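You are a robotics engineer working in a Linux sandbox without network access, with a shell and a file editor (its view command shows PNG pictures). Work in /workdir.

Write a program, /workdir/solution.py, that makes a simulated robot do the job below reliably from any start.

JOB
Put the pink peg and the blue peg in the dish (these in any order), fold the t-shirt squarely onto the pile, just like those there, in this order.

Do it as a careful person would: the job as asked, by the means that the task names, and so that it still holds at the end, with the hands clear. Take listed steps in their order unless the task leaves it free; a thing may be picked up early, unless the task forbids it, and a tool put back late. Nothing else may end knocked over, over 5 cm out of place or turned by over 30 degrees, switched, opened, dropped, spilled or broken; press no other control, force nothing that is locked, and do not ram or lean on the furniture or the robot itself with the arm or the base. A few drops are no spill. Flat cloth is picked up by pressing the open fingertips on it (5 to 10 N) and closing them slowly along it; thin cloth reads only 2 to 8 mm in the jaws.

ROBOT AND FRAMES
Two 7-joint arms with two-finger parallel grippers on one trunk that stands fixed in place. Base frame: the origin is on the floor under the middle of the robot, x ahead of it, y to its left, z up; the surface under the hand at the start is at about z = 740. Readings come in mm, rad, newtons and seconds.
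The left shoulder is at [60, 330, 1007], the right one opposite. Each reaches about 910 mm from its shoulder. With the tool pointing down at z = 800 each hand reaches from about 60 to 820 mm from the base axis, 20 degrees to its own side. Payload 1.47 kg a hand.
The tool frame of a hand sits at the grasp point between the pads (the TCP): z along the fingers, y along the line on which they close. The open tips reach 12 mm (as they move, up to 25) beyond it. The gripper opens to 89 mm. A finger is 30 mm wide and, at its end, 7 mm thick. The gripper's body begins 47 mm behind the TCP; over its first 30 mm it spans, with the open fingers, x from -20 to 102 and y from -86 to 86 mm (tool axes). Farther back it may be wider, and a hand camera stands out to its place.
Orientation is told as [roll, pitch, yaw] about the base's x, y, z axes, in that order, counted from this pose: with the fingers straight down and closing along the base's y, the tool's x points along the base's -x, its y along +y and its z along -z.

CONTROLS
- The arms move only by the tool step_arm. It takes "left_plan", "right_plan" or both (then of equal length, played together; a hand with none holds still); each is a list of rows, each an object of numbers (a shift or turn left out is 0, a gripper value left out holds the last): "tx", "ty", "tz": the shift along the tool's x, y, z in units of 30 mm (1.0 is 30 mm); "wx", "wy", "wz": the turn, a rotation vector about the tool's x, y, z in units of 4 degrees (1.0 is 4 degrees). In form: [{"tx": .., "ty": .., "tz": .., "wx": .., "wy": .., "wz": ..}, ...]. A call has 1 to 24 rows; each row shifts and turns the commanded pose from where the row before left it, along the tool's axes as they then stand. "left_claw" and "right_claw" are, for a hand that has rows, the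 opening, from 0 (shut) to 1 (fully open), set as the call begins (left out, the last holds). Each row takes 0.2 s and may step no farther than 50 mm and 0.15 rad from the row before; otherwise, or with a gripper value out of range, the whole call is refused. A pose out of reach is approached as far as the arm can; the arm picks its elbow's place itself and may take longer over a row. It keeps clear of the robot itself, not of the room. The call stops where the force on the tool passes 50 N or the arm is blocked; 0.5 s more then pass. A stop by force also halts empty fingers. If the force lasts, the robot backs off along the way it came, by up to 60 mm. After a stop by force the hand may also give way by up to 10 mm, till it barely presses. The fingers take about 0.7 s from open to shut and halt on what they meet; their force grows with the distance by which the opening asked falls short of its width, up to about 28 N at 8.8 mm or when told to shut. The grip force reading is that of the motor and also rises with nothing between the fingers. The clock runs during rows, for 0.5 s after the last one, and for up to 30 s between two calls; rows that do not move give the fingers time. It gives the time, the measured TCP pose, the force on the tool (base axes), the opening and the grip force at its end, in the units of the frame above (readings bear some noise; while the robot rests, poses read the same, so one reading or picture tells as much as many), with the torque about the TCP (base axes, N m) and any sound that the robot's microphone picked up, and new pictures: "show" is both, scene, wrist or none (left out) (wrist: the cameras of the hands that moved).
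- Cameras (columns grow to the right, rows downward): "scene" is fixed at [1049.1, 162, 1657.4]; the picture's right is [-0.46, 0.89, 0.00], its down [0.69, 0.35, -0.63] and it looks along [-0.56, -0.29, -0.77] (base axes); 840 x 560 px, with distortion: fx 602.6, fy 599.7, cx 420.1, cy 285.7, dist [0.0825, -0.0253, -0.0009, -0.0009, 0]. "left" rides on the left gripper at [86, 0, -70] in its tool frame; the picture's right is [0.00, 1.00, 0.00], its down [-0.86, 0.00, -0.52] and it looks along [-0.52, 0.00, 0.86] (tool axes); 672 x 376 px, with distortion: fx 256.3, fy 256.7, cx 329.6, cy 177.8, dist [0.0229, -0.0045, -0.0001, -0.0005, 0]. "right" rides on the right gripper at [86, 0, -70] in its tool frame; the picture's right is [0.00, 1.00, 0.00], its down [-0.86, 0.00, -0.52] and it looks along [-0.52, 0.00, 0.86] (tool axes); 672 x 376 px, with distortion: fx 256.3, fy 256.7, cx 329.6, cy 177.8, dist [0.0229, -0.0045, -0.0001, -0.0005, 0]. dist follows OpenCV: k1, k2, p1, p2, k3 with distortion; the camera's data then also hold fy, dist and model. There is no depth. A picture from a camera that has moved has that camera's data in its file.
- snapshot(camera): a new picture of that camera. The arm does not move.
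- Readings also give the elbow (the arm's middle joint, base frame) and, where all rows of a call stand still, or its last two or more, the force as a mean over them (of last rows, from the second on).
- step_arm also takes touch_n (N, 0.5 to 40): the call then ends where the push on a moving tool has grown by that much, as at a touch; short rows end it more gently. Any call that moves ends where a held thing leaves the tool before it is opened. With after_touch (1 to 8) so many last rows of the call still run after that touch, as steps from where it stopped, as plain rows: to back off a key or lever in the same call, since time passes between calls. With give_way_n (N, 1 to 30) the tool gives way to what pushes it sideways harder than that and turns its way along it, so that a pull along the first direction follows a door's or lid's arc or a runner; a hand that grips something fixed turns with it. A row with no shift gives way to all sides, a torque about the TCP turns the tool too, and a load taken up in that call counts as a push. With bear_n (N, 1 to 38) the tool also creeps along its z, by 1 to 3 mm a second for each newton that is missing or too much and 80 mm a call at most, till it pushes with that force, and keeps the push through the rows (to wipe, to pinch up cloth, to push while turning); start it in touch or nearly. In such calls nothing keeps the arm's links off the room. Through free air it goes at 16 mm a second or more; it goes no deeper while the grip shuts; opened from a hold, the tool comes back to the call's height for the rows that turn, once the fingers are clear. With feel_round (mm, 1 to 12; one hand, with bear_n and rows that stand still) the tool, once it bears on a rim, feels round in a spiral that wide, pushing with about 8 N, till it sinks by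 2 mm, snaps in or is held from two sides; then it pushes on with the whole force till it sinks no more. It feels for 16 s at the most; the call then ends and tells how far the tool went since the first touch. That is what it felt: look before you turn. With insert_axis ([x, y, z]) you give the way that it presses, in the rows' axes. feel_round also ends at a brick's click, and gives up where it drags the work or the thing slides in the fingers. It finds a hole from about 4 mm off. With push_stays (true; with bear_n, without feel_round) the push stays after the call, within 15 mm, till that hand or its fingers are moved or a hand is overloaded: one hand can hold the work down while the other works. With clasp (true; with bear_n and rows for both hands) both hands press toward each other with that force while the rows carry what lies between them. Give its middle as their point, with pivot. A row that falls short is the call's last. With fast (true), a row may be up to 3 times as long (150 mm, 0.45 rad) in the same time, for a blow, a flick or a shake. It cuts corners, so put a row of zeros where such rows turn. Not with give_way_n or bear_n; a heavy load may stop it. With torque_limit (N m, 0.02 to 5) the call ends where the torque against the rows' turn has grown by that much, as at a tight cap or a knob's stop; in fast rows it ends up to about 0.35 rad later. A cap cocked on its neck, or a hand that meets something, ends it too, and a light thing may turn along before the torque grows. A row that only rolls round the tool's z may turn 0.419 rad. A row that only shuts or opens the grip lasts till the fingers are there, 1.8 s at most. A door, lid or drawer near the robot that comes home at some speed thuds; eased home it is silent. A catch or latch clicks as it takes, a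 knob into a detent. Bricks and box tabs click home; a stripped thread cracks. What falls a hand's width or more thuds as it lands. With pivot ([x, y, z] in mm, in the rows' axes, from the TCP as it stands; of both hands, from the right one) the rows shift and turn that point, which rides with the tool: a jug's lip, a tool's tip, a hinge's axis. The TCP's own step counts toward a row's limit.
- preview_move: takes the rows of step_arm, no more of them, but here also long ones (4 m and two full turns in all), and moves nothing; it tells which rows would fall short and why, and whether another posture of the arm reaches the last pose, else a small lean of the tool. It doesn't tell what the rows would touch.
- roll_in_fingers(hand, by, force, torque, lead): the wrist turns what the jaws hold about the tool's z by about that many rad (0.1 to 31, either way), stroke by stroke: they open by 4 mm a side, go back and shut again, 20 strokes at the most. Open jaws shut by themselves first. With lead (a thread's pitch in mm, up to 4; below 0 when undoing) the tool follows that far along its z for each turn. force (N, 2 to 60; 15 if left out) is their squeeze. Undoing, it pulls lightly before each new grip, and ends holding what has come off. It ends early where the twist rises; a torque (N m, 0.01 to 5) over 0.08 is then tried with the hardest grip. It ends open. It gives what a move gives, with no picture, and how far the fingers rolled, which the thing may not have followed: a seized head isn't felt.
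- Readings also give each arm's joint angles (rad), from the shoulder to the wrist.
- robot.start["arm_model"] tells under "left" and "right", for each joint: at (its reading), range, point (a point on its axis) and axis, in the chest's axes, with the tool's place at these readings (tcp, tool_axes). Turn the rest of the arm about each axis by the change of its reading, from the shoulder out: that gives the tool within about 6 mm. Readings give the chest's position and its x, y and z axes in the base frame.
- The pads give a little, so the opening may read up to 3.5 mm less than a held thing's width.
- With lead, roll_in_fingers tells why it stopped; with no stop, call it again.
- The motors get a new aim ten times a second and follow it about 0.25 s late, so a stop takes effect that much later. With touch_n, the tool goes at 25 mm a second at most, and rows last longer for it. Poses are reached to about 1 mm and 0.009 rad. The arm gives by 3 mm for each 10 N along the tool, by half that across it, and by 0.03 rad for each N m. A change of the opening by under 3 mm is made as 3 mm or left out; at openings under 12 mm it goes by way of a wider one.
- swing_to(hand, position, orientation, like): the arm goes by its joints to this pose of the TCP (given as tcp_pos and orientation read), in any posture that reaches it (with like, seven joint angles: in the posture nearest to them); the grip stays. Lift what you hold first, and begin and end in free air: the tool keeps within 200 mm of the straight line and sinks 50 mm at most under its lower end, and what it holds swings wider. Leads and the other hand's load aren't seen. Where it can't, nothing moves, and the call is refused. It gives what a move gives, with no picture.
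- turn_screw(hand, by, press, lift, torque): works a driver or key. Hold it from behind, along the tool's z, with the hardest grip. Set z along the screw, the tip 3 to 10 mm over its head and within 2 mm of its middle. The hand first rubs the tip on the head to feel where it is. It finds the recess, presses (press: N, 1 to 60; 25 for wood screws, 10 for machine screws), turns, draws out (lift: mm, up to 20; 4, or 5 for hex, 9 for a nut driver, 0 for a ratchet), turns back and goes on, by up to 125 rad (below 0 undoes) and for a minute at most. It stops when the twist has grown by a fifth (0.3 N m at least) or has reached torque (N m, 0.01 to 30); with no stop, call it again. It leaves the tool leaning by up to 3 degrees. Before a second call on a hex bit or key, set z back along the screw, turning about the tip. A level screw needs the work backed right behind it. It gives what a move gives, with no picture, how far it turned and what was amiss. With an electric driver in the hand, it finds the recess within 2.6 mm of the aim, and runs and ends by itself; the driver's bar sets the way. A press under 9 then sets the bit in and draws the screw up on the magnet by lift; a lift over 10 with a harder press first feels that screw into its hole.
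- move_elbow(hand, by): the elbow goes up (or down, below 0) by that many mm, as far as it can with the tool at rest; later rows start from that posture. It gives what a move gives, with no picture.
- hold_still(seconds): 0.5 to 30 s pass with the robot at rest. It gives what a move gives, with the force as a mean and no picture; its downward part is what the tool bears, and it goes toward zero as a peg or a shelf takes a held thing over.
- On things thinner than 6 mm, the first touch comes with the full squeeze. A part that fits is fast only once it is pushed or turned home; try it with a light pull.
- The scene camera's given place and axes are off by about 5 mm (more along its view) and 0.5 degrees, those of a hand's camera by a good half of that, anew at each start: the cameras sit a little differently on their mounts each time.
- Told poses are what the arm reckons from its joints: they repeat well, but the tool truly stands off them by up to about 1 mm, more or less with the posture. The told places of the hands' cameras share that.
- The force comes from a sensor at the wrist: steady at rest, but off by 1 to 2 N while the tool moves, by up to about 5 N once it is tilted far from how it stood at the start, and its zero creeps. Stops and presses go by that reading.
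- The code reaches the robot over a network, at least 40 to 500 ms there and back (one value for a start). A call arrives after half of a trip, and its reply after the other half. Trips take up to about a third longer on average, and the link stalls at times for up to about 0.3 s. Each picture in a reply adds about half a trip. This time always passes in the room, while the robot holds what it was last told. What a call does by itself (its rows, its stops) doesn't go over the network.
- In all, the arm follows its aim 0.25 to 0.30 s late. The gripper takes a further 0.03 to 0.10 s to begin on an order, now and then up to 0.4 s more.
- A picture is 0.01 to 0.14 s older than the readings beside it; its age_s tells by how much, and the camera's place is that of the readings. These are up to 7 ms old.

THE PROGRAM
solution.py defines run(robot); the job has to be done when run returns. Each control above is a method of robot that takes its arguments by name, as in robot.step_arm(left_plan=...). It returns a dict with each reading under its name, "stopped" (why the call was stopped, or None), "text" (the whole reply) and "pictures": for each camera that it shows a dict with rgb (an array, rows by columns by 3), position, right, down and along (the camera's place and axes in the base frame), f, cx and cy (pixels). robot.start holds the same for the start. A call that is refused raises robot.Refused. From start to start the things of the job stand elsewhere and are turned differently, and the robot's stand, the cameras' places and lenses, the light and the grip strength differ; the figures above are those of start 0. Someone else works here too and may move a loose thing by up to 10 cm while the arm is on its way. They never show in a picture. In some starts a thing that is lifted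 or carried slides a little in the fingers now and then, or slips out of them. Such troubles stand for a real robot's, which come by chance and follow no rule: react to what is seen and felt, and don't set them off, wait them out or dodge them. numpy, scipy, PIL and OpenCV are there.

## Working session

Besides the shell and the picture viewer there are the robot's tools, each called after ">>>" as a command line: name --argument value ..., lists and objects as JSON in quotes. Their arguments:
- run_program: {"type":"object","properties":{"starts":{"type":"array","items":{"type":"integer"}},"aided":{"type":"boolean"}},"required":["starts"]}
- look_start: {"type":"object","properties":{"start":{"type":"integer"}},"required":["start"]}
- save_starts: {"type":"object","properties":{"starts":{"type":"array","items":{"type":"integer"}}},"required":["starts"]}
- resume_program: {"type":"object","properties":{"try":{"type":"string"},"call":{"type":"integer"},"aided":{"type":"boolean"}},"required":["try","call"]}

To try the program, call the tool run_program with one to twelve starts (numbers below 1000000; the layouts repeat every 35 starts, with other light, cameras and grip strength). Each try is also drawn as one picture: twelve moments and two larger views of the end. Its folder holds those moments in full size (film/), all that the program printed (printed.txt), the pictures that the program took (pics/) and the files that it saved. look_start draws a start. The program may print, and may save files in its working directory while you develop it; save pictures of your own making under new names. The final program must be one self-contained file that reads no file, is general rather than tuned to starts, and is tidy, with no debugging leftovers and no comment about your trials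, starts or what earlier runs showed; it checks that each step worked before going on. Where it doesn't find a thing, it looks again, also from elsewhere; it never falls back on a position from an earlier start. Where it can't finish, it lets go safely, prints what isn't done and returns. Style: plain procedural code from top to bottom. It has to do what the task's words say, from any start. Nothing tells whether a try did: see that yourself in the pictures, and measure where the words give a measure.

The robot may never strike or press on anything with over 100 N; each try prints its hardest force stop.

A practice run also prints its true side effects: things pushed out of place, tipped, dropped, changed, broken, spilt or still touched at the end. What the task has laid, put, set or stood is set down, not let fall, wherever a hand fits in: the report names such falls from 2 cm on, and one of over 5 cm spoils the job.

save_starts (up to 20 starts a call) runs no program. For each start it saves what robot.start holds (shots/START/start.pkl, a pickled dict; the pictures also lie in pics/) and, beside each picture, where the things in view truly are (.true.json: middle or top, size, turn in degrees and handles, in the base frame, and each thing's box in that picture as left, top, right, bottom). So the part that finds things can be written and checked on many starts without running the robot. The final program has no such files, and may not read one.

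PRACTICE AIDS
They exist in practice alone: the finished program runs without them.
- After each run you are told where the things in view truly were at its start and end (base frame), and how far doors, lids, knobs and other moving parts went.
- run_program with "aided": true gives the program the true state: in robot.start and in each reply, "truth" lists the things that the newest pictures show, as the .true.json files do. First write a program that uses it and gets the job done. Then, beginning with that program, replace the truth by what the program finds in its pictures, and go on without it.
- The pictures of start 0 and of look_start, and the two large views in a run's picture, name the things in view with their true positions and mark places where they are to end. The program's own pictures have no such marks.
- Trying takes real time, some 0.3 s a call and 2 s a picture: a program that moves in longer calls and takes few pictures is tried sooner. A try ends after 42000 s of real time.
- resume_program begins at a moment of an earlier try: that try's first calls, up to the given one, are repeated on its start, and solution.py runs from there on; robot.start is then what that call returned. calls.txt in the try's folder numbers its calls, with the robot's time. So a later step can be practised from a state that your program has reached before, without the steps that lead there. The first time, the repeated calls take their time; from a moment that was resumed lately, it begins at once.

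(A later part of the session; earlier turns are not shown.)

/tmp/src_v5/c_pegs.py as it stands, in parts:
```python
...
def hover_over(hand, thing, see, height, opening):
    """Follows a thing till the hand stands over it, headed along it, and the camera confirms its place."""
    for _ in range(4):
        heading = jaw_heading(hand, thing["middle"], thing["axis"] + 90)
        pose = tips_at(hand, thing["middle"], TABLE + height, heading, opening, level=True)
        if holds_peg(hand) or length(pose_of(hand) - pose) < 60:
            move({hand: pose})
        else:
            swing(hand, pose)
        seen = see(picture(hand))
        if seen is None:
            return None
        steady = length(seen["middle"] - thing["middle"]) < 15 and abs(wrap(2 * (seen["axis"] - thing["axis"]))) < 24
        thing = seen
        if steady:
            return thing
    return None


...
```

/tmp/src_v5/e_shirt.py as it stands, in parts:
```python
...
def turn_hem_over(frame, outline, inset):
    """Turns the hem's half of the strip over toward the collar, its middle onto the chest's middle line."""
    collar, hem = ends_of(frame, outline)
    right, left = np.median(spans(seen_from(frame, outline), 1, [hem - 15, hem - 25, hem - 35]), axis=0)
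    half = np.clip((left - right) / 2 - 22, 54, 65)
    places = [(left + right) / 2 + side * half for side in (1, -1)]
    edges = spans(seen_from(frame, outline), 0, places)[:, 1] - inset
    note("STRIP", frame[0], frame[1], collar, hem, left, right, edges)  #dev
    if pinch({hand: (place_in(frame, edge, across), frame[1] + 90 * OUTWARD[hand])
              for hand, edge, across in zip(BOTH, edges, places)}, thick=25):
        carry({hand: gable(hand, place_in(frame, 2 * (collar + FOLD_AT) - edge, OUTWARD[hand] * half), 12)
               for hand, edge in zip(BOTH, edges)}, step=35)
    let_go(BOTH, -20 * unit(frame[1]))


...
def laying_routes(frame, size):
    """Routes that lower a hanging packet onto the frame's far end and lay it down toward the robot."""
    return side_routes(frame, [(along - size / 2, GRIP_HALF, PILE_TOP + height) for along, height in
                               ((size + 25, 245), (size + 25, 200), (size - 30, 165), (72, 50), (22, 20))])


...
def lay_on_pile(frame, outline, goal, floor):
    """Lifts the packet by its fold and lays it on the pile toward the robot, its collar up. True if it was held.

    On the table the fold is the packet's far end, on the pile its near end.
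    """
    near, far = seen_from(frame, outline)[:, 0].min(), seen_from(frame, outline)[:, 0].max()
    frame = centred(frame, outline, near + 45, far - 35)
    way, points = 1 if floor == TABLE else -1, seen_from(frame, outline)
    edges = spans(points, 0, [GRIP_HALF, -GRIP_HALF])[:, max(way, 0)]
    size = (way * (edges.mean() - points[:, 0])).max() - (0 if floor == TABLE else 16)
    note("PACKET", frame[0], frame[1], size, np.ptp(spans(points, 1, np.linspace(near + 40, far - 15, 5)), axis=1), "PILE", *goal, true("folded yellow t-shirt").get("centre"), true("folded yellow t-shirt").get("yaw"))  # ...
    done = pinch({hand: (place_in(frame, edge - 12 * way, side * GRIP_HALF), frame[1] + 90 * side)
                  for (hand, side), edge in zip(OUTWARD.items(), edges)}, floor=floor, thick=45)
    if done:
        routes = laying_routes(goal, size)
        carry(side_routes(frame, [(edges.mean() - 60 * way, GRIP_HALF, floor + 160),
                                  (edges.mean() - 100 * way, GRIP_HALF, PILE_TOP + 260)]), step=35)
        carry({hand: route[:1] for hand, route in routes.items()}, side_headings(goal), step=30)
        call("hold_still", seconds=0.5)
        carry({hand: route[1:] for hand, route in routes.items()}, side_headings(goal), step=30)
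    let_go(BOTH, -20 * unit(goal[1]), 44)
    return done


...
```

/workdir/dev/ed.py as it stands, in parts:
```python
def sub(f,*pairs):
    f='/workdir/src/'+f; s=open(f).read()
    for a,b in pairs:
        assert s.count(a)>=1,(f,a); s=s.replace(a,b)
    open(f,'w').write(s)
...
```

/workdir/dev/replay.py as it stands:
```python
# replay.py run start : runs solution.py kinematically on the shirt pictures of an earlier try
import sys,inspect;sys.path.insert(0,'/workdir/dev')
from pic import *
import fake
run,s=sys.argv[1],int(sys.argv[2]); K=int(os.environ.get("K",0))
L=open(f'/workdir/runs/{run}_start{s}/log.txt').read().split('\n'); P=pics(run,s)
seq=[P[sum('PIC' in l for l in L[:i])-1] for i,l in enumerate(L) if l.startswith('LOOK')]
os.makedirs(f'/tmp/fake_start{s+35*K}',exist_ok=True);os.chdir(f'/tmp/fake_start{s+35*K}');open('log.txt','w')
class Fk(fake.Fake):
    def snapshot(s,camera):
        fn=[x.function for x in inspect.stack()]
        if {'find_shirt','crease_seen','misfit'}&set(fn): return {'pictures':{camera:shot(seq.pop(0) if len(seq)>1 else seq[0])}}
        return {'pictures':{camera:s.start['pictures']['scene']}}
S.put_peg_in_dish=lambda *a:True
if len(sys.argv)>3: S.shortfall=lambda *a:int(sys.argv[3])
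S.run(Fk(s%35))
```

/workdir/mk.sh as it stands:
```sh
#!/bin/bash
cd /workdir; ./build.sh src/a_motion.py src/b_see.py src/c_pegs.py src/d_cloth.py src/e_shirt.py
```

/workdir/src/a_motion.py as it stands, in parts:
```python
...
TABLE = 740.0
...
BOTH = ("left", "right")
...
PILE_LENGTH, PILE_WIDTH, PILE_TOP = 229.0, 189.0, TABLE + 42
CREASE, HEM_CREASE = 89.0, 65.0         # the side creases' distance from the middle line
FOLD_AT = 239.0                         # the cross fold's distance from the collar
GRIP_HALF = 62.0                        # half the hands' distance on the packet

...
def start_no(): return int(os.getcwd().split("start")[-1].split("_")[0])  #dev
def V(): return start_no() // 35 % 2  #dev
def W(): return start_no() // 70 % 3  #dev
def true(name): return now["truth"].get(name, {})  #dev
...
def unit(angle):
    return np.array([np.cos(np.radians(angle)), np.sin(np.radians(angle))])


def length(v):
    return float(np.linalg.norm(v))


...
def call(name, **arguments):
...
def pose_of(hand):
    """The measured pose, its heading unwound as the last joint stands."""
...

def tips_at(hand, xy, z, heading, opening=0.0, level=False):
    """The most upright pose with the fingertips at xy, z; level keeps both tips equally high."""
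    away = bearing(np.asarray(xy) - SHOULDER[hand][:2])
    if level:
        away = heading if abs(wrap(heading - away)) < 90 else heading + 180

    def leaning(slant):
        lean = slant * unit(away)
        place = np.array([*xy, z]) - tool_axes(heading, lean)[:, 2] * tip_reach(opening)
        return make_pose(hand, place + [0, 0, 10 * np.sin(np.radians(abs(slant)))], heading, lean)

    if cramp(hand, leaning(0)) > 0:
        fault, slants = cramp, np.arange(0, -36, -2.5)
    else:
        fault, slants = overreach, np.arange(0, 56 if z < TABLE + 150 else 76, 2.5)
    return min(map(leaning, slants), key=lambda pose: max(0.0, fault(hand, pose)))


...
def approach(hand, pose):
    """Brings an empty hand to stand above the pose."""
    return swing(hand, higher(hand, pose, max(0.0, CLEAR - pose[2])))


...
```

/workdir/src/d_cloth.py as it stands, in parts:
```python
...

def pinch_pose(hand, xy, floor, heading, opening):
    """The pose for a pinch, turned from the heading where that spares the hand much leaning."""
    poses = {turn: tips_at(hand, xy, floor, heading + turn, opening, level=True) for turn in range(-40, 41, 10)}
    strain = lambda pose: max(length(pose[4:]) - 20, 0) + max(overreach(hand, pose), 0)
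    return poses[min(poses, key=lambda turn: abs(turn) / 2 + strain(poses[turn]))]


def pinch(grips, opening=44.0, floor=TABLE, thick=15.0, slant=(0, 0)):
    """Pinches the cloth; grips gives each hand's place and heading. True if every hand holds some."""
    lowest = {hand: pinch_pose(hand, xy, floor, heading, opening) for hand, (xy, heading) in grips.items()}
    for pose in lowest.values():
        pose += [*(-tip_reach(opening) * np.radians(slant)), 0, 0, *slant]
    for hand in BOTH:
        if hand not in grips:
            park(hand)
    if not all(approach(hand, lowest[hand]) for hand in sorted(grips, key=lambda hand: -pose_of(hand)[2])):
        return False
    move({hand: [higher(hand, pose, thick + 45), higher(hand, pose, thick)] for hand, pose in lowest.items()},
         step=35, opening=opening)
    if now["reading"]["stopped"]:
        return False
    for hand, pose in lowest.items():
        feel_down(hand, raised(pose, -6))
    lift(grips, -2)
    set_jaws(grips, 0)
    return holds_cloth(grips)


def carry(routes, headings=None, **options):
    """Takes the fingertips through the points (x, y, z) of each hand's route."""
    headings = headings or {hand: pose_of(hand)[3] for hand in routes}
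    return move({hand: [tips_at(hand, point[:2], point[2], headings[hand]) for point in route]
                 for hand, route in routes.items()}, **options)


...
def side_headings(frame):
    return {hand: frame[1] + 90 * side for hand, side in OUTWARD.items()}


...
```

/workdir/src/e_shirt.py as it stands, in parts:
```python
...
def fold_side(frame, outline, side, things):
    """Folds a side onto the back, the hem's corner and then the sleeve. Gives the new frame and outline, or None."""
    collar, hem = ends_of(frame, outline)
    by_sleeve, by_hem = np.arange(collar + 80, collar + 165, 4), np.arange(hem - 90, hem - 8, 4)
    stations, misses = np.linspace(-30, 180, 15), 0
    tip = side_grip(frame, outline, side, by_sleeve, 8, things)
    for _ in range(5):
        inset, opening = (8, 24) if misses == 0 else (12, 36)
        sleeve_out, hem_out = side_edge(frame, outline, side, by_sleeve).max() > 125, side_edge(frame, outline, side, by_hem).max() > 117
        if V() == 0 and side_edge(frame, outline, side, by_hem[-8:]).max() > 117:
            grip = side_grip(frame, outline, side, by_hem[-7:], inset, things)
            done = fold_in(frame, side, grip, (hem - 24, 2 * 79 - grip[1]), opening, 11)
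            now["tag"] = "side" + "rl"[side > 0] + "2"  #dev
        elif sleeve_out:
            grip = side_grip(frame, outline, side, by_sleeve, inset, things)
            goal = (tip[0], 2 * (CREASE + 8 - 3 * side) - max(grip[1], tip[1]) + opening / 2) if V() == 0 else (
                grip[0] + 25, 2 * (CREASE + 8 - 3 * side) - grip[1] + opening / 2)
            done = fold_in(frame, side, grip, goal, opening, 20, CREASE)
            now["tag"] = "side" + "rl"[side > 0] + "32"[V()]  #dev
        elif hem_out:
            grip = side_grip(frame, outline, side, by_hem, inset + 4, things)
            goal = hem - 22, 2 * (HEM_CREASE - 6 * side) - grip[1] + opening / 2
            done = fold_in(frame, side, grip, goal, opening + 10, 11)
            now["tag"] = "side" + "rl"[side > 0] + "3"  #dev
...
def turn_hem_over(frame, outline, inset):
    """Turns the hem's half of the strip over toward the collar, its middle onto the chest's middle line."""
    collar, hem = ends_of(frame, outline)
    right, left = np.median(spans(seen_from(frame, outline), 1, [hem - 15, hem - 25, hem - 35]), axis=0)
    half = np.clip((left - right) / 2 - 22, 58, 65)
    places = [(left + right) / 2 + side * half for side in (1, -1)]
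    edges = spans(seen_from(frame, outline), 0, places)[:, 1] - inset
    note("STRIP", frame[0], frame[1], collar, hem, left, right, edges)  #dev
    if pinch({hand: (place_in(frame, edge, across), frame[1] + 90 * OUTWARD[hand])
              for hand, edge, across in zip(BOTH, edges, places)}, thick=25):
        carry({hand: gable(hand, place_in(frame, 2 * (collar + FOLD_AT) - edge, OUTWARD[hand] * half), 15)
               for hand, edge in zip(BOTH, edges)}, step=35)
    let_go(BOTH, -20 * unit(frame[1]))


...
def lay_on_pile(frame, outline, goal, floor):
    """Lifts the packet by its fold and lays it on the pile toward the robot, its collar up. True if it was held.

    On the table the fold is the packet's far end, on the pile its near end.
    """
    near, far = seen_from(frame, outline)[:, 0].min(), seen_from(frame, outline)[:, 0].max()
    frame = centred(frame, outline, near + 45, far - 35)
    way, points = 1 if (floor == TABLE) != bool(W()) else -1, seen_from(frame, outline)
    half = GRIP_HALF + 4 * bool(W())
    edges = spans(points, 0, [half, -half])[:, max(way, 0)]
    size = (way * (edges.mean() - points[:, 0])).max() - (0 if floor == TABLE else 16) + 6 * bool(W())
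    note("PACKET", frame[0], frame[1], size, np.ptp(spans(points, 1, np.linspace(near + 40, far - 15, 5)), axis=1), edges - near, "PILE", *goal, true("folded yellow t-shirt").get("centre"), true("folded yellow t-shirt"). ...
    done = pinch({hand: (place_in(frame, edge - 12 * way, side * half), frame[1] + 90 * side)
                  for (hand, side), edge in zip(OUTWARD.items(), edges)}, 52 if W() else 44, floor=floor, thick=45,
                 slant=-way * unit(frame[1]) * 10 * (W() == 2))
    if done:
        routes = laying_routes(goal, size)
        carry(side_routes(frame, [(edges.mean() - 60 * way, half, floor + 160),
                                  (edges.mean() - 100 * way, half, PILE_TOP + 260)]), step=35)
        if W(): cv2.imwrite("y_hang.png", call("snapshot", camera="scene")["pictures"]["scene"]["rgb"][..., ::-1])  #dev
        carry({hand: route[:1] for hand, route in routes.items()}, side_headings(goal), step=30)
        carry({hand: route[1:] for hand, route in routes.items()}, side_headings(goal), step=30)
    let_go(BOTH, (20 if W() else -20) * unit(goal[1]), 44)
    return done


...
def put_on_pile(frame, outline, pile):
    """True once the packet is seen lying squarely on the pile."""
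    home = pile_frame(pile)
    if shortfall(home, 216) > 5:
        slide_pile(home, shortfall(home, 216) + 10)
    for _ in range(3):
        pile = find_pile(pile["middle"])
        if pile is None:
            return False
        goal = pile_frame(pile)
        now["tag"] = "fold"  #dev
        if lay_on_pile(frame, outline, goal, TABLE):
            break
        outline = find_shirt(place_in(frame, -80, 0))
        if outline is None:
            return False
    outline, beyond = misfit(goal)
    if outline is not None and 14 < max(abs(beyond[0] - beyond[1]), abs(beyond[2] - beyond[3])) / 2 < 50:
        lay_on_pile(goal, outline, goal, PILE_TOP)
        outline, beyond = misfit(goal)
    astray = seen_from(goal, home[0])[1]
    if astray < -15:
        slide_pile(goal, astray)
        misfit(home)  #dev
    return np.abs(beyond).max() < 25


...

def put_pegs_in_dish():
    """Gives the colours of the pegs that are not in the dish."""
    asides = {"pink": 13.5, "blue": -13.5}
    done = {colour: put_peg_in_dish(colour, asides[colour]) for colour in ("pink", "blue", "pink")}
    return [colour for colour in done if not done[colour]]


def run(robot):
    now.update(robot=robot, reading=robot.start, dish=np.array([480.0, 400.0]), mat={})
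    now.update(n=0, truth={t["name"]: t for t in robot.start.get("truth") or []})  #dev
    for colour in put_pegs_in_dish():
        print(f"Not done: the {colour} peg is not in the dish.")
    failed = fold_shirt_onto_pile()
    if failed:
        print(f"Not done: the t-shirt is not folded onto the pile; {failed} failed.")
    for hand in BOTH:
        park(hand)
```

```bash
cd /workdir && cp -r src /tmp/src_v6 && cp /tmp/src_v5/d_cloth.py src/d_cloth.py && cat > /tmp/e.py <<'E'
from ed import *
sub('a_motion.py',
 ("CREASE, HEM_CREASE = 89.0, 65.0 ","CREASE, HEM_CREASE = 87.0, 65.0 "),
 ("FOLD_AT = 239.0 ","FOLD_AT = 237.0 "),
 ("GRIP_HALF = 62.0                        # half the hands' distance on the packet","GRIP_HALF, TOE = 46.0, 11.0             # half the hands' distance on the packet, and their lean toward each other"),
 ("def W(): return start_no() // 70 % 3","def W(): return start_no() // 70 % 2"),
 ('''def tips_at(hand, xy, z, heading, opening=0.0, level=False):
    """The most upright pose with the fingertips at xy, z; level keeps both tips equally high."""''',
  '''def tips_at(hand, xy, z, heading, opening=0.0, level=False, toe=0.0):
    """The most upright pose with the fingertips at xy, z.

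    `level` keeps both tips equally high; `toe` leans the fingers away from the camera's side.
    """'''),
 ("lean = slant * unit(away)\n","lean = slant * unit(away) - toe * unit(heading)\n"),
 ("np.radians(abs(slant))","np.radians(length(lean))"))
sub('c_pegs.py',
 ("        pose = tips_at(hand, thing[\"middle\"], TABLE + height, heading, opening, level=True)\n",
  "        lean = tips_at(hand, thing[\"middle\"], TABLE + height, heading, opening, level=True)[4:]\n"
  "        pose = tips_at(hand, thing[\"middle\"] - 1.2 * lean, TABLE + height, heading, opening, level=True)\n"))
sub('d_cloth.py',
 ("def pinch_pose(hand, xy, floor, heading, opening):","def pinch_pose(hand, xy, floor, heading, opening, toe):"),
 ("heading + turn, opening, level=True)","heading + turn, opening, True, toe)"),
 ("def pinch(grips, opening=44.0, floor=TABLE, thick=15.0):","def pinch(grips, opening=44.0, floor=TABLE, thick=15.0, toe=0.0):"),
 ("heading, opening) for hand, (xy","heading, opening, toe) for hand, (xy"),
 ('''    for hand in sorted(grips, key=lambda hand: -pose_of(hand)[2]):
        approach(hand, lowest[hand])
''','''    if not all(approach(hand, lowest[hand]) for hand in sorted(grips, key=lambda hand: -pose_of(hand)[2])):
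        return False
'''),
 ("def carry(routes, headings=None, **options):","def carry(routes, headings=None, toe=0.0, **options):"),
 ("point[2], headings[hand]) for","point[2], headings[hand], toe=toe) for"))
old=open('/tmp/src_v5/e_shirt.py').read()
new=open('/workdir/src/e_shirt.py').read()
open('/workdir/src/e_shirt.py','w').write(old[:old.index('def run(robot)')]+new[new.index('def put_pegs_in_dish'):])
sub('e_shirt.py',
 ("2 * (CREASE + 8 - 3 * side)","2 * (CREASE + 5 - 3 * side)"),
 ("by_hem).max() > 117","by_hem).max() > 112"),
 ("    half = np.clip((left - right) / 2 - 22, 54, 65)\n","    half, toe = (np.clip((left - right) / 2 - 22, 58, 65), 0) if V() == 0 else (np.clip(0.3 * (left - right), 42, 60), 13)\n"),
 ("zip(BOTH, edges, places)}, thick=25):","zip(BOTH, edges, places)}, thick=25, toe=toe):"),
 ('''OUTWARD[hand] * half), 12)
               for hand, edge in zip(BOTH, edges)}, step=35)''','''OUTWARD[hand] * half), 15)
               for hand, edge in zip(BOTH, edges)}, toe=toe, step=35)'''),
 ("(size + 25, 245), (size + 25, 200), (size - 30, 165), (72, 50), (22, 20)","(size + 20, 245), (size + 20, 200), (size - 35, 165), (68, 50), (18, 20)"),
 ("floor=floor, thick=45)","floor=floor, thick=45, toe=TOE)"),
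 ("PILE_TOP + 260)]), step=35)","PILE_TOP + 260)]), toe=TOE, step=35)"),
 ('''side_headings(goal), step=30)
        call("hold_still", seconds=0.5)
''','''side_headings(goal), TOE, step=30)
        cv2.imwrite("y_hang.png", call("snapshot", camera="scene")["pictures"]["scene"]["rgb"][..., ::-1])  #dev
'''),
 ("side_headings(goal), step=30)","side_headings(goal), TOE, step=30)"),
 ("if outline is not None and 14 <","if outline is not None and 17 <"),
 ("    for colour in put_pegs_in_dish():","    if W(): globals().update(GRIP_HALF=35.0, TOE=18.0)  #dev\n    for colour in put_pegs_in_dish():"))
E
PYTHONPATH=dev python /tmp/e.py && ./mk.sh && for K in 0 3; do K=$K python dev/replay.py 014 7 2>&1 | tail -3; grep -E "SHORT|REFUSED" /tmp/fake_start$((7+35*K))/log.txt | cut -c1-110; done; grep -A40 ^STRIP /tmp/fake_start112/log.txt | grep step | cut -c1-200; cat src/z_pegtest.py; grep -A12 "^END" runs/015_start446/log.txt | head -14 | cut -c1-200
```

```text
built
#114 step t=91.9 real=0 l [723, 113, 790, 80, -2, -13] F[0.0, 0.0, 0.0] w44.0 r [709, 16, 791, -100, 3, 15] F[0.0, 0.0, 0.0] w44.0  
#115 step t=93.8 real=0 l [723, 113, 759, 80, -2, -13] F[0.0, 0.0, 0.0] w44.0  
#116 step t=95.7 real=0 r [709, 16, 760, -100, 3, 15] F[0.0, 0.0, 0.0] w44.0  
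#117 step t=96.4 real=0 l [723, 113, 757, 80, -2, -13] F[0.0, 0.0, 0.0] w44.0 r [709, 16, 758, -100, 3, 15] F[0.0, 0.0, 0.0] w44.0  
#118 step t=97.1 real=0 l [723, 113, 757, 80, -2, -13] F[0.0, 0.0, 0.0] w4 r [709, 16, 758, -100, 3, 15] F[0.0, 0.0, 0.0] w4  
#119 step t=101.2 real=0 l [346, 175, 781, 80, -2, -13] F[0.0, 0.0, 0.0] w4 r [325, 81, 781, -100, 2, 13] F[0.0, 0.0, 0.0] w4  
#120 step t=101.9 real=0 l [346, 175, 781, 80, -2, -13] F[0.0, 0.0, 0.0] w34.0 r [325, 81, 781, -100, 2, 13] F[0.0, 0.0, 0.0] w34.0  
#121 step t=103.4 real=0 l [320, 180, 900, 80, -2, -13] F[0.0, 0.0, 0.0] w34.0 r [299, 85, 900, -100, 2, 13] F[0.0, 0.0, 0.0] w34.0  
#124 step t=104.1 real=0 l [354, 113, 1220, 0, 31, 0] F[0.0, 0.0, 0.0] w89.0  
#128 step t=104.8 real=0 r [379, -288, 1220, 0, 31, 0] F[0.0, 0.0, 0.0] w89.0  
#134 step t=106.1 real=0 l [515, 139, 811, 81, -3, -18] F[0.0, 0.0, 0.0] w44.0 r [505, 55, 811, -99, 3, 18] F[0.0, 0.0, 0.0] w44.0  
#135 step t=108.8 real=0 l [515, 139, 760, 81, -3, -18] F[0.0, 0.0, 0.0] w44.0  
#136 step t=111.5 real=0 r [505, 55, 760, -99, 3, 18] F[0.0, 0.0, 0.0] w44.0  
#137 step t=112.2 real=0 l [515, 139, 758, 81, -3, -18] F[0.0, 0.0, 0.0] w44.0 r [505, 55, 758, -99, 3, 18] F[0.0, 0.0, 0.0] w44.0  
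#138 step t=112.9 real=0 l [515, 139, 758, 81, -3, -18] F[0.0, 0.0, 0.0] w4 r [505, 55, 758, -99, 3, 18] F[0.0, 0.0, 0.0] w4  
#139 step t=115.6 real=0 l [430, 153, 1068, 81, -3, -18] F[0.0, 0.0, 0.0] w4 r [416, 69, 1068, -99, 3, 18] F[0.0, 0.0, 0.0] w4  
#140 step t=119.1 real=0 l [569, -262, 1052, 80, 11, -35] F[0.0, 0.0, 0.0] w4 r [561, -352, 1053, -100, 3, 18] F[0.0, 0.0, 0.0] w4  
#142 step t=122.2 real=0 l [365, -232, 828, 80, -3, -18] F[0.0, 0.0, 0.0] w4 r [350, -315, 828, -100, 3, 18] F[0.0, 0.0, 0.0] w4  
#143 step t=122.9 real=0 l [365, -232, 828, 80, -3, -18] F[0.0, 0.0, 0.0] w44.0 r [350, -315, 828, -100, 3, 18] F[0.0, 0.0, 0.0] w44.0  
#144 step t=124.4 real=0 l [339, -227, 947, 80, -3, -18] F[0.0, 0.0, 0.0] w44.0 r [325, -311, 947, -100, 3, 18] F[0.0, 0.0, 0.0] w44.0  
#147 step t=125.1 real=0 r [379, -288, 1140, 0, 31, 0] F[0.0, 0.0, 0.0] w89.0  
def run(robot):
    now.update(robot=robot, reading=robot.start, dish=np.array([480.0, 400.0]))
    now.update(n=0, truth={t["name"]: t for t in robot.start.get("truth") or []})  #dev
    ok = [put_peg_in_dish("pink", 13.5), put_peg_in_dish("blue", -13.5)]
    pile = search(see_pile, (480, -400))
    note("PILE0", pile["middle"], pile["axis"], pile["long"], pile["short"])
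    shot = look(nearer_hand(pile["middle"]), pile["middle"], 380)
    pile = see_pile(shot)
    y = true("folded yellow t-shirt")
    note("PILE", pile["middle"], pile["axis"], pile["long"], pile["short"], y.get("centre"), y.get("yaw"))
    h = true("red t-shirt")["centre"][:2]
    look("right", h, 400)
    note("HEAP", true("red t-shirt"))
    print(ok)
END [-109.4, -86.3] [128.2, 115.1] [-74, -81, -82, -85, -84, -81, -77, -68] [99, 102, 105, 109, 111, 113, 114, 113] 823.0 [331.0, -109.0, 771.0] -82.0
PACKET [327.1, -91.6] 15.9 215.7 [183.5, 194.5, 192.6, 180.5, 147.5] [8.7, -3.5] PILE [329.4, -106.8] 8.5 [331.0, -109.0, 771.0] -82.0
#192 swin t=383.9 real=4  
REFUSED left [224.8, -56.2, 905.0, 103.1, 0.0, 0.0] it found no way there; nothing moved
#193 step t=388.7 real=6 l [220, -54, 900, 103, 0, 0] F[1.4, 1.8, 0.2] w43.6  
#194 step t=390.6 real=3 l [225, -55, 850, 103, 0, 0] F[-2.1, 4.8, -1.8] w43.6 r [246, -176, 852, -74, 1, -7] F[3.6, -5.4, 3.4] w44.3  
#195 step t=391.9 real=2 l [225, -56, 848, 103, 0, -1] F[-0.4, 0.6, 1.1] w43.6 stopped in row 2 (left hand): the force on the tool changed by as much as was asked (hand on the oth 
#196 step t=393.2 real=2 r [246, -177, 849, -75, 1, -6] F[1.3, -1.5, 0.4] w44.3 stopped in row 3 (right hand): the force on the tool changed by as much as was asked (hand on the ot 
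#197 step t=394.3 real=2 l [226, -55, 845, 103, 0, 0] F[0.2, 0.3, 1.2] w43.6 r [246, -177, 847, -75, 1, -7] F[1.2, -1.1, 0.5] w44.3  
#198 step t=395.7 real=3 l [226, -55, 845, 103, 0, 0] F[0.0, 0.0, 0.9] w0.0 r [246, -177, 847, -74, 1, -6] F[1.4, -1.3, 0.4] w0.0  
#199 step t=397.1 real=2 l [226, -55, 845, 103, 0, 0] F[0.4, 0.6, 1.0] w43.9 r [246, -177, 847, -74, 1, -6] F[0.9, -1.4, 0.6] w43.9  
#200 step t=399.0 real=3 l [200, -59, 964, 103, 0, 0] F[0.1, 0.7, 1.4] w43.9 r [220, -181, 966, -74, 1, -6] F[1.5, -1.2, -0.4] w43.9  
#201 swin t=403.0 real=6  
--
```

```bash
cd /workdir && ls && wc -l src/*.py solution.py && cat mk.sh
```

```text
__pycache__
build.sh
dev
mk.sh
pics
runs
shots
solution.py
src
start0
viz
   256 src/a_motion.py
   150 src/b_see.py
    97 src/c_pegs.py
   191 src/d_cloth.py
   379 src/e_shirt.py
    36 src/z_dry.py
    88 src/z_exp8.py
    14 src/z_pegtest.py
  1073 solution.py
  2284 total
#!/bin/bash
cd /workdir; ./build.sh src/a_motion.py src/b_see.py src/c_pegs.py src/d_cloth.py src/e_shirt.py
```

```bash
cd /workdir && cat src/a_motion.py src/c_pegs.py
```

```text
"""Puts both pegs in the dish, then spreads the t-shirt, folds it and lays it on the pile.

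Lengths are in mm and angles in degrees, in the base frame. A pose is the vector
[x, y, z, heading, lean_x, lean_y]: the TCP, the direction in which the hand's camera
stands out, and how far the fingers lean away from straight down.
"""
import os, time, pickle  #dev
import cv2
import numpy as np
from scipy import stats
from scipy.spatial.transform import Rotation

TABLE = 740.0
SHOULDER = {"left": np.array([60.0, 330.0, 1007.0]), "right": np.array([60.0, -330.0, 1007.0])}
OUTWARD = {"left": 1, "right": -1}
OTHER = {"left": "right", "right": "left"}
TOOL_DOWN = np.diag([-1.0, 1.0, -1.0])
UPPER_ARM, FOREARM = 297.7, 351.2
WRIST_REACH = 624.0
FULL_OPENING = 89.0
CLEAR = TABLE + 165
BOTH = ("left", "right")

PEG_OPENING = 35.0
NEAR_LIMIT = 265.0                      # no cloth is laid nearer to the robot
INSET = 9.0                             # how far inside its tip a sleeve is pinched
PILE_LENGTH, PILE_WIDTH, PILE_TOP = 229.0, 189.0, TABLE + 42
CREASE, HEM_CREASE = 87.0, 65.0         # the side creases' distance from the middle line
FOLD_AT = 237.0                         # the cross fold's distance from the collar
GRIP_HALF, TOE = 46.0, 11.0             # half the hands' distance on the packet, and their lean toward each other

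now = {}


def note(*a):  #dev
    with open("log.txt", "a") as f: print(*[np.round(x, 1).tolist() if isinstance(x, (np.ndarray, float)) else x for x in a], file=f)  #dev
def start_no(): return int(os.getcwd().split("start")[-1].split("_")[0])  #dev
def V(): return start_no() // 35 % 2  #dev
def W(): return start_no() // 70 % 2  #dev
def true(name): return now["truth"].get(name, {})  #dev
# ---------------------------------------------------------------- geometry

def wrap(angle):
    return (angle + 180) % 360 - 180


def bearing(v):
    return float(np.degrees(np.arctan2(v[1], v[0])))


def unit(angle):
    return np.array([np.cos(np.radians(angle)), np.sin(np.radians(angle))])


def length(v):
    return float(np.linalg.norm(v))


def tilt(lean):
    return Rotation.from_rotvec([lean[1], -lean[0], 0], degrees=True).as_matrix()


def tool_axes(heading, lean):
    return tilt(lean) @ Rotation.from_euler("z", heading - 180, degrees=True).as_matrix() @ TOOL_DOWN


def raised(pose, by):
    return pose + [0, 0, by, 0, 0, 0]


# ---------------------------------------------------------------- moving

def call(name, **arguments):
    t0 = time.time()  #dev
    reply = getattr(now["robot"], name)(**arguments)
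    if "left_tcp_pos" in reply:
        now["reading"] = reply
    now["n"] += 1  #dev
    for t in reply.get("truth") or []: now["truth"][t["name"]] = t  #dev
    r = now["reading"]  #dev
    note("#%d %s t=%.1f real=%.0f" % (now["n"], name[:4], r["t"], time.time() - t0), *[f"{h[0]} {np.round(pose_of(h)).astype(int).tolist()} F{r[h + '_wrist_force']} w{r[h + '_gripper_width']}" for h in SHOULDER if h + "_plan" in arguments], (reply.get("stopped") or "")[:100], "PIC" if reply.get("pictures") else "")  #dev
    return reply


def force_on(hand):
    return np.array(now["reading"][hand + "_wrist_force"], float)


def opening_of(hand):
    return now["reading"][hand + "_gripper_width"]


def pose_of(hand):
    """The measured pose, its heading unwound as the last joint stands."""
    reading = now["reading"]
    place = np.array(reading[hand + "_tcp_pos"], float)
    axes = Rotation.from_euler("xyz", reading[hand + "_orientation"]).as_matrix() @ TOOL_DOWN
    slant = np.degrees(np.arccos(np.clip(-axes[2, 2], -1, 1)))
    lean = slant * unit(bearing(axes[:, 2]))
    heading = bearing((tilt(lean).T @ axes)[:, 0])
    wound = bearing(place - SHOULDER[hand]) + OUTWARD[hand] * np.degrees(reading[hand + "_joint angles"][6])
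    return np.array([*place, wound + wrap(heading - wound), *lean])


def make_pose(hand, place, heading, lean):
    """A pose with that heading, or the nearest one that doesn't wind the last joint past its stop."""
    arm = bearing(np.asarray(place) - SHOULDER[hand])
    return np.array([*place, np.clip(heading, arm - 170, arm + 170), *lean], float)


def wrist_of(hand, pose):
    """The wrist's distance out from the shoulder and its height over it."""
    fingers = tilt(pose[4:]) @ [0, 0, -1]
    flange = pose[:3] - 247 * fingers - SHOULDER[hand]
    aside = flange - (flange @ fingers) * fingers
    wrist = flange - 76 * aside / length(aside)
    return length(wrist[:2]), wrist[2]


def overreach(hand, pose):
    """How far the wrist would be beyond the arm's reach (below 0: within it)."""
    return np.hypot(*wrist_of(hand, pose)) - WRIST_REACH


def cramp(hand, pose):
    """How much too close the wrist would come to the shoulder's axis (below 0: far enough)."""
    out, up = wrist_of(hand, pose)
    return 165 + 0.3 * max(0.0, up) - out


def higher(hand, pose, by):
    """The pose raised, and leaning farther out where the arm would not reach it otherwise."""
    pose = raised(pose, by)
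    while overreach(hand, pose) > 5 and length(pose[4:]) < 75:
        pose[4:] += 2 * unit(bearing(pose[:3] - SHOULDER[hand]))
    return pose


def plain_posture(hand, pose):
    """Joint angles for the pose with the elbow straight above the arm's line."""
    out, up = wrist_of(hand, pose)
    span = min(np.hypot(out, up), UPPER_ARM + FOREARM - 1)
    arm = bearing(pose[:3] - SHOULDER[hand])
    shoulder = np.arctan2(out, up) - 0.177 - np.arccos((UPPER_ARM ** 2 + span ** 2 - FOREARM ** 2) / (2 * UPPER_ARM * span))
    elbow = 3.542 - np.arccos((UPPER_ARM ** 2 + FOREARM ** 2 - span ** 2) / (2 * UPPER_ARM * FOREARM))
    wrist = np.pi - shoulder - elbow - np.radians(pose[4:] @ unit(arm))
    side = OUTWARD[hand]
    return [float(q) for q in (-side * np.radians(arm), shoulder, 0, elbow, 0, wrist, side * np.radians(pose[3] - arm))]


def tip_reach(opening):
    return float(np.interp(opening, [0, 18, 31, 45, 67, 89], [24.2, 25.1, 24.9, 23.6, 19.5, 12]))


def tips_at(hand, xy, z, heading, opening=0.0, level=False, toe=0.0):
    """The most upright pose with the fingertips at xy, z.

    `level` keeps both tips equally high; `toe` leans the fingers away from the camera's side.
    """
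    away = bearing(np.asarray(xy) - SHOULDER[hand][:2])
    if level:
        away = heading if abs(wrap(heading - away)) < 90 else heading + 180

    def leaning(slant):
        lean = slant * unit(away) - toe * unit(heading)
        place = np.array([*xy, z]) - tool_axes(heading, lean)[:, 2] * tip_reach(opening)
        return make_pose(hand, place + [0, 0, 10 * np.sin(np.radians(length(lean)))], heading, lean)

    if cramp(hand, leaning(0)) > 0:
        fault, slants = cramp, np.arange(0, -36, -2.5)
    else:
        fault, slants = overreach, np.arange(0, 56 if z < TABLE + 150 else 76, 2.5)
    return min(map(leaning, slants), key=lambda pose: max(0.0, fault(hand, pose)))


def jaw_heading(hand, xy, closing, near=None):
    """Of the two headings that close the jaws along `closing`, the one nearer to `near` or to the arm's line."""
    if near is None:
        near = bearing(np.asarray(xy) - SHOULDER[hand][:2])
    return near + wrap(2 * (closing + 90 - near)) / 2


def move(paths, step=45.0, opening=None, **options):
    """Takes the hands through their poses together, in rows of at most `step`."""
    paths = {hand: np.atleast_2d(path) for hand, path in paths.items()}
    stations = {hand: [pose_of(hand)] for hand in paths}
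    for hand in paths:
        if force_on(hand)[2] > 2.5:
            stations[hand][0][2] -= 0.3 * force_on(hand)[2]
    turn_step = 22 if options.get("fast") else 7.8
    for goals in zip(*paths.values()):
        legs = [goal - stations[hand][-1] for hand, goal in zip(paths, goals)]
        count = max(max(length(leg[:3]) / step, (abs(leg[3]) + length(leg[4:])) / turn_step) for leg in legs)
        count = max(1, int(np.ceil(count)))
        for hand, leg in zip(paths, legs):
            begin = stations[hand][-1]
            stations[hand] += [begin + leg * k / count for k in range(1, count + 1)]
    rows = {hand: [] for hand in paths}
    for hand, poses in stations.items():
        for a, b in zip(poses, poses[1:]):
            axes = tool_axes(a[3], a[4:])
            turn = Rotation.from_matrix(axes.T @ tool_axes(b[3], b[4:])).as_rotvec(degrees=True)
            values = [*(axes.T @ (b[:3] - a[:3]) / 30), *(turn / 4)]
            rows[hand].append(dict(zip(("tx", "ty", "tz", "wx", "wy", "wz"), map(float, values))))
    if opening is not None:
        options.update({hand + "_claw": min(1.0, opening / FULL_OPENING) for hand in paths})
    for first in range(0, len(rows[hand]), 24):
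        reply = call("step_arm", **{hand + "_plan": rows[hand][first:first + 24] for hand in paths}, **options)
        if reply["stopped"]:
            return False
    for h in paths:  #dev
        if length(pose_of(h)[:3] - paths[h][-1][:3]) > 8: note("   SHORT", h, paths[h][-1], pose_of(h), now["reading"][h + "_joint angles"])  #dev
    return all(length(pose_of(hand)[:3] - paths[hand][-1][:3]) < 15 for hand in paths)


def set_jaws(hands, opening):
    call("step_arm", **{hand + "_plan": [{"tx": 0.0}] for hand in hands},
         **{hand + "_claw": opening / FULL_OPENING for hand in hands})


def lift(hands, by, **options):
    return move({hand: higher(hand, pose_of(hand), by) for hand in hands}, **options)


def feel_down(hand, lowest, push=3.0):
    """Lowers the hand till it touches, at most to the pose `lowest`. True if it touched."""
    move({hand: lowest}, step=5, touch_n=push)
    return bool(now["reading"]["stopped"])


def swing(hand, goal):
    """Takes an empty hand clear of the table and on to the pose, the arm ending in its plain posture."""
    if length(pose_of(hand) - goal) < 8:
        return True
    if pose_of(hand)[2] < CLEAR - 30:
        lift([hand], CLEAR - pose_of(hand)[2])
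    orientation = Rotation.from_matrix(tool_axes(goal[3], goal[4:]) @ TOOL_DOWN).as_euler("xyz")
    try:
        call("swing_to", hand=hand, position=goal[:3].tolist(), orientation=orientation.tolist(),
             like=plain_posture(hand, goal))
    except now["robot"].Refused as refusal:
        note("REFUSED", hand, goal, str(refusal)[:200])  #dev
        return move({hand: goal})
    return length(pose_of(hand)[:3] - goal[:3]) < 15


def approach(hand, pose):
    """Brings an empty hand to stand above the pose."""
    return swing(hand, higher(hand, pose, max(0.0, CLEAR - pose[2])))


def park(hand):
    side = OUTWARD[hand]
    swing(hand, make_pose(hand, [400, 680 * side, 1020], 45 * side, [0, 0]))


# ---------------------------------------------------------------- the pegs

def hover_over(hand, thing, see, height, opening):
    """Follows a thing till the hand stands over it, headed along it, and the camera confirms its place."""
    for _ in range(4):
        heading = jaw_heading(hand, thing["middle"], thing["axis"] + 90)
        lean = tips_at(hand, thing["middle"], TABLE + height, heading, opening, level=True)[4:]
        pose = tips_at(hand, thing["middle"] - 1.2 * lean, TABLE + height, heading, opening, level=True)
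        if holds_peg(hand) or length(pose_of(hand) - pose) < 60:
            move({hand: pose})
        else:
            swing(hand, pose)
        seen = see(picture(hand))
        if seen is None:
            return None
        steady = length(seen["middle"] - thing["middle"]) < 15 and abs(wrap(2 * (seen["axis"] - thing["axis"]))) < 24
        thing = seen
        if steady:
            return thing
    return None


def holds_peg(hand):
    return 9 < opening_of(hand) < 24


def pick_peg(hand, peg, colour):
    park(OTHER[hand])
    set_jaws([hand], PEG_OPENING)
    peg = hover_over(hand, peg, lambda shot: see_peg(shot, colour), 120, PEG_OPENING)
    if peg is None:
        return False
    note("PEG", colour, peg["middle"], peg["axis"], peg["long"], peg["short"], true(colour + " peg").get("centre"), true(colour + " peg").get("yaw"))  #dev
    heading = jaw_heading(hand, peg["middle"], peg["axis"] + 90, near=pose_of(hand)[3])
    grasp = tips_at(hand, peg["middle"], TABLE, heading, PEG_OPENING, level=True)
    move({hand: [raised(grasp, 60), raised(grasp, 30)]})
    feel_down(hand, raised(grasp, -4))
    height = pose_of(hand)[2] - grasp[2]
    if height < 17:
        lift([hand], 2.5 if height < 10 else 0.5)
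        set_jaws([hand], 0)
    lift([hand], 110)
    return holds_peg(hand)


def place_peg(hand, dish, aside):
    """Sets the held peg down in the dish, `aside` from its middle line. False if the dish isn't there."""
    dish = hover_over(hand, dish, see_dish, 170, 16)
    if dish is None:
        return False
    note("DISH", dish["middle"], dish["axis"], dish["long"], dish["short"], true("dish").get("centre"), true("dish").get("yaw"))  #dev
    if holds_peg(hand):
        across = unit(dish["axis"] + 90)
        spot = dish["middle"] + aside * across * np.sign(across @ unit(now["dish_side"]))
        heading = jaw_heading(hand, spot, dish["axis"] + 90, near=pose_of(hand)[3])
        set_down(hand, tips_at(hand, spot, TABLE, heading, 16, level=True))
    return True


def set_down(hand, floor):
    move({hand: [raised(floor, 80), raised(floor, 50)]})
    feel_down(hand, raised(floor, -4))
    set_jaws([hand], 25)
    lift([hand], 110)


def peg_in_dish(peg, dish):
    ends = [peg["middle"] + k * 40 * unit(peg["axis"]) - dish["middle"] for k in (-1, 1)]
    return all(abs(end @ unit(dish["axis"])) < 72 and abs(end @ unit(dish["axis"] + 90)) < 42 for end in ends)


def put_peg_in_dish(colour, aside):
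    """True once the peg is seen lying in the dish."""
    for attempt in range(6):
        dish = search(see_dish, now["dish"])
        if dish is None:
            return False
        now["dish"] = dish["middle"]
        now.setdefault("dish_side", dish["axis"] + 90)
        see = lambda shot: see_peg(shot, colour)
        peg = see(picture(nearer_hand(dish["middle"]))) or search(see, dish["middle"] - [150, 0])
        if peg is None:
            return False
        now["mat"].setdefault(colour, peg["middle"])
        if peg_in_dish(peg, dish):
            return True
        hand = nearer_hand((peg["middle"] + dish["middle"]) / 2)
        if attempt < 5 and pick_peg(hand, peg, colour) and not place_peg(hand, dish, aside):
            move({hand: view_pose(hand, dish["middle"], 420)})
            dish = see_dish(picture(hand))
            if dish is None or not place_peg(hand, dish, aside):
                back = tips_at(hand, peg["middle"], TABLE, jaw_heading(hand, peg["middle"], peg["axis"] + 90), 16, level=True)
                move({hand: raised(back, 130)})
                set_down(hand, back)
    return False
```

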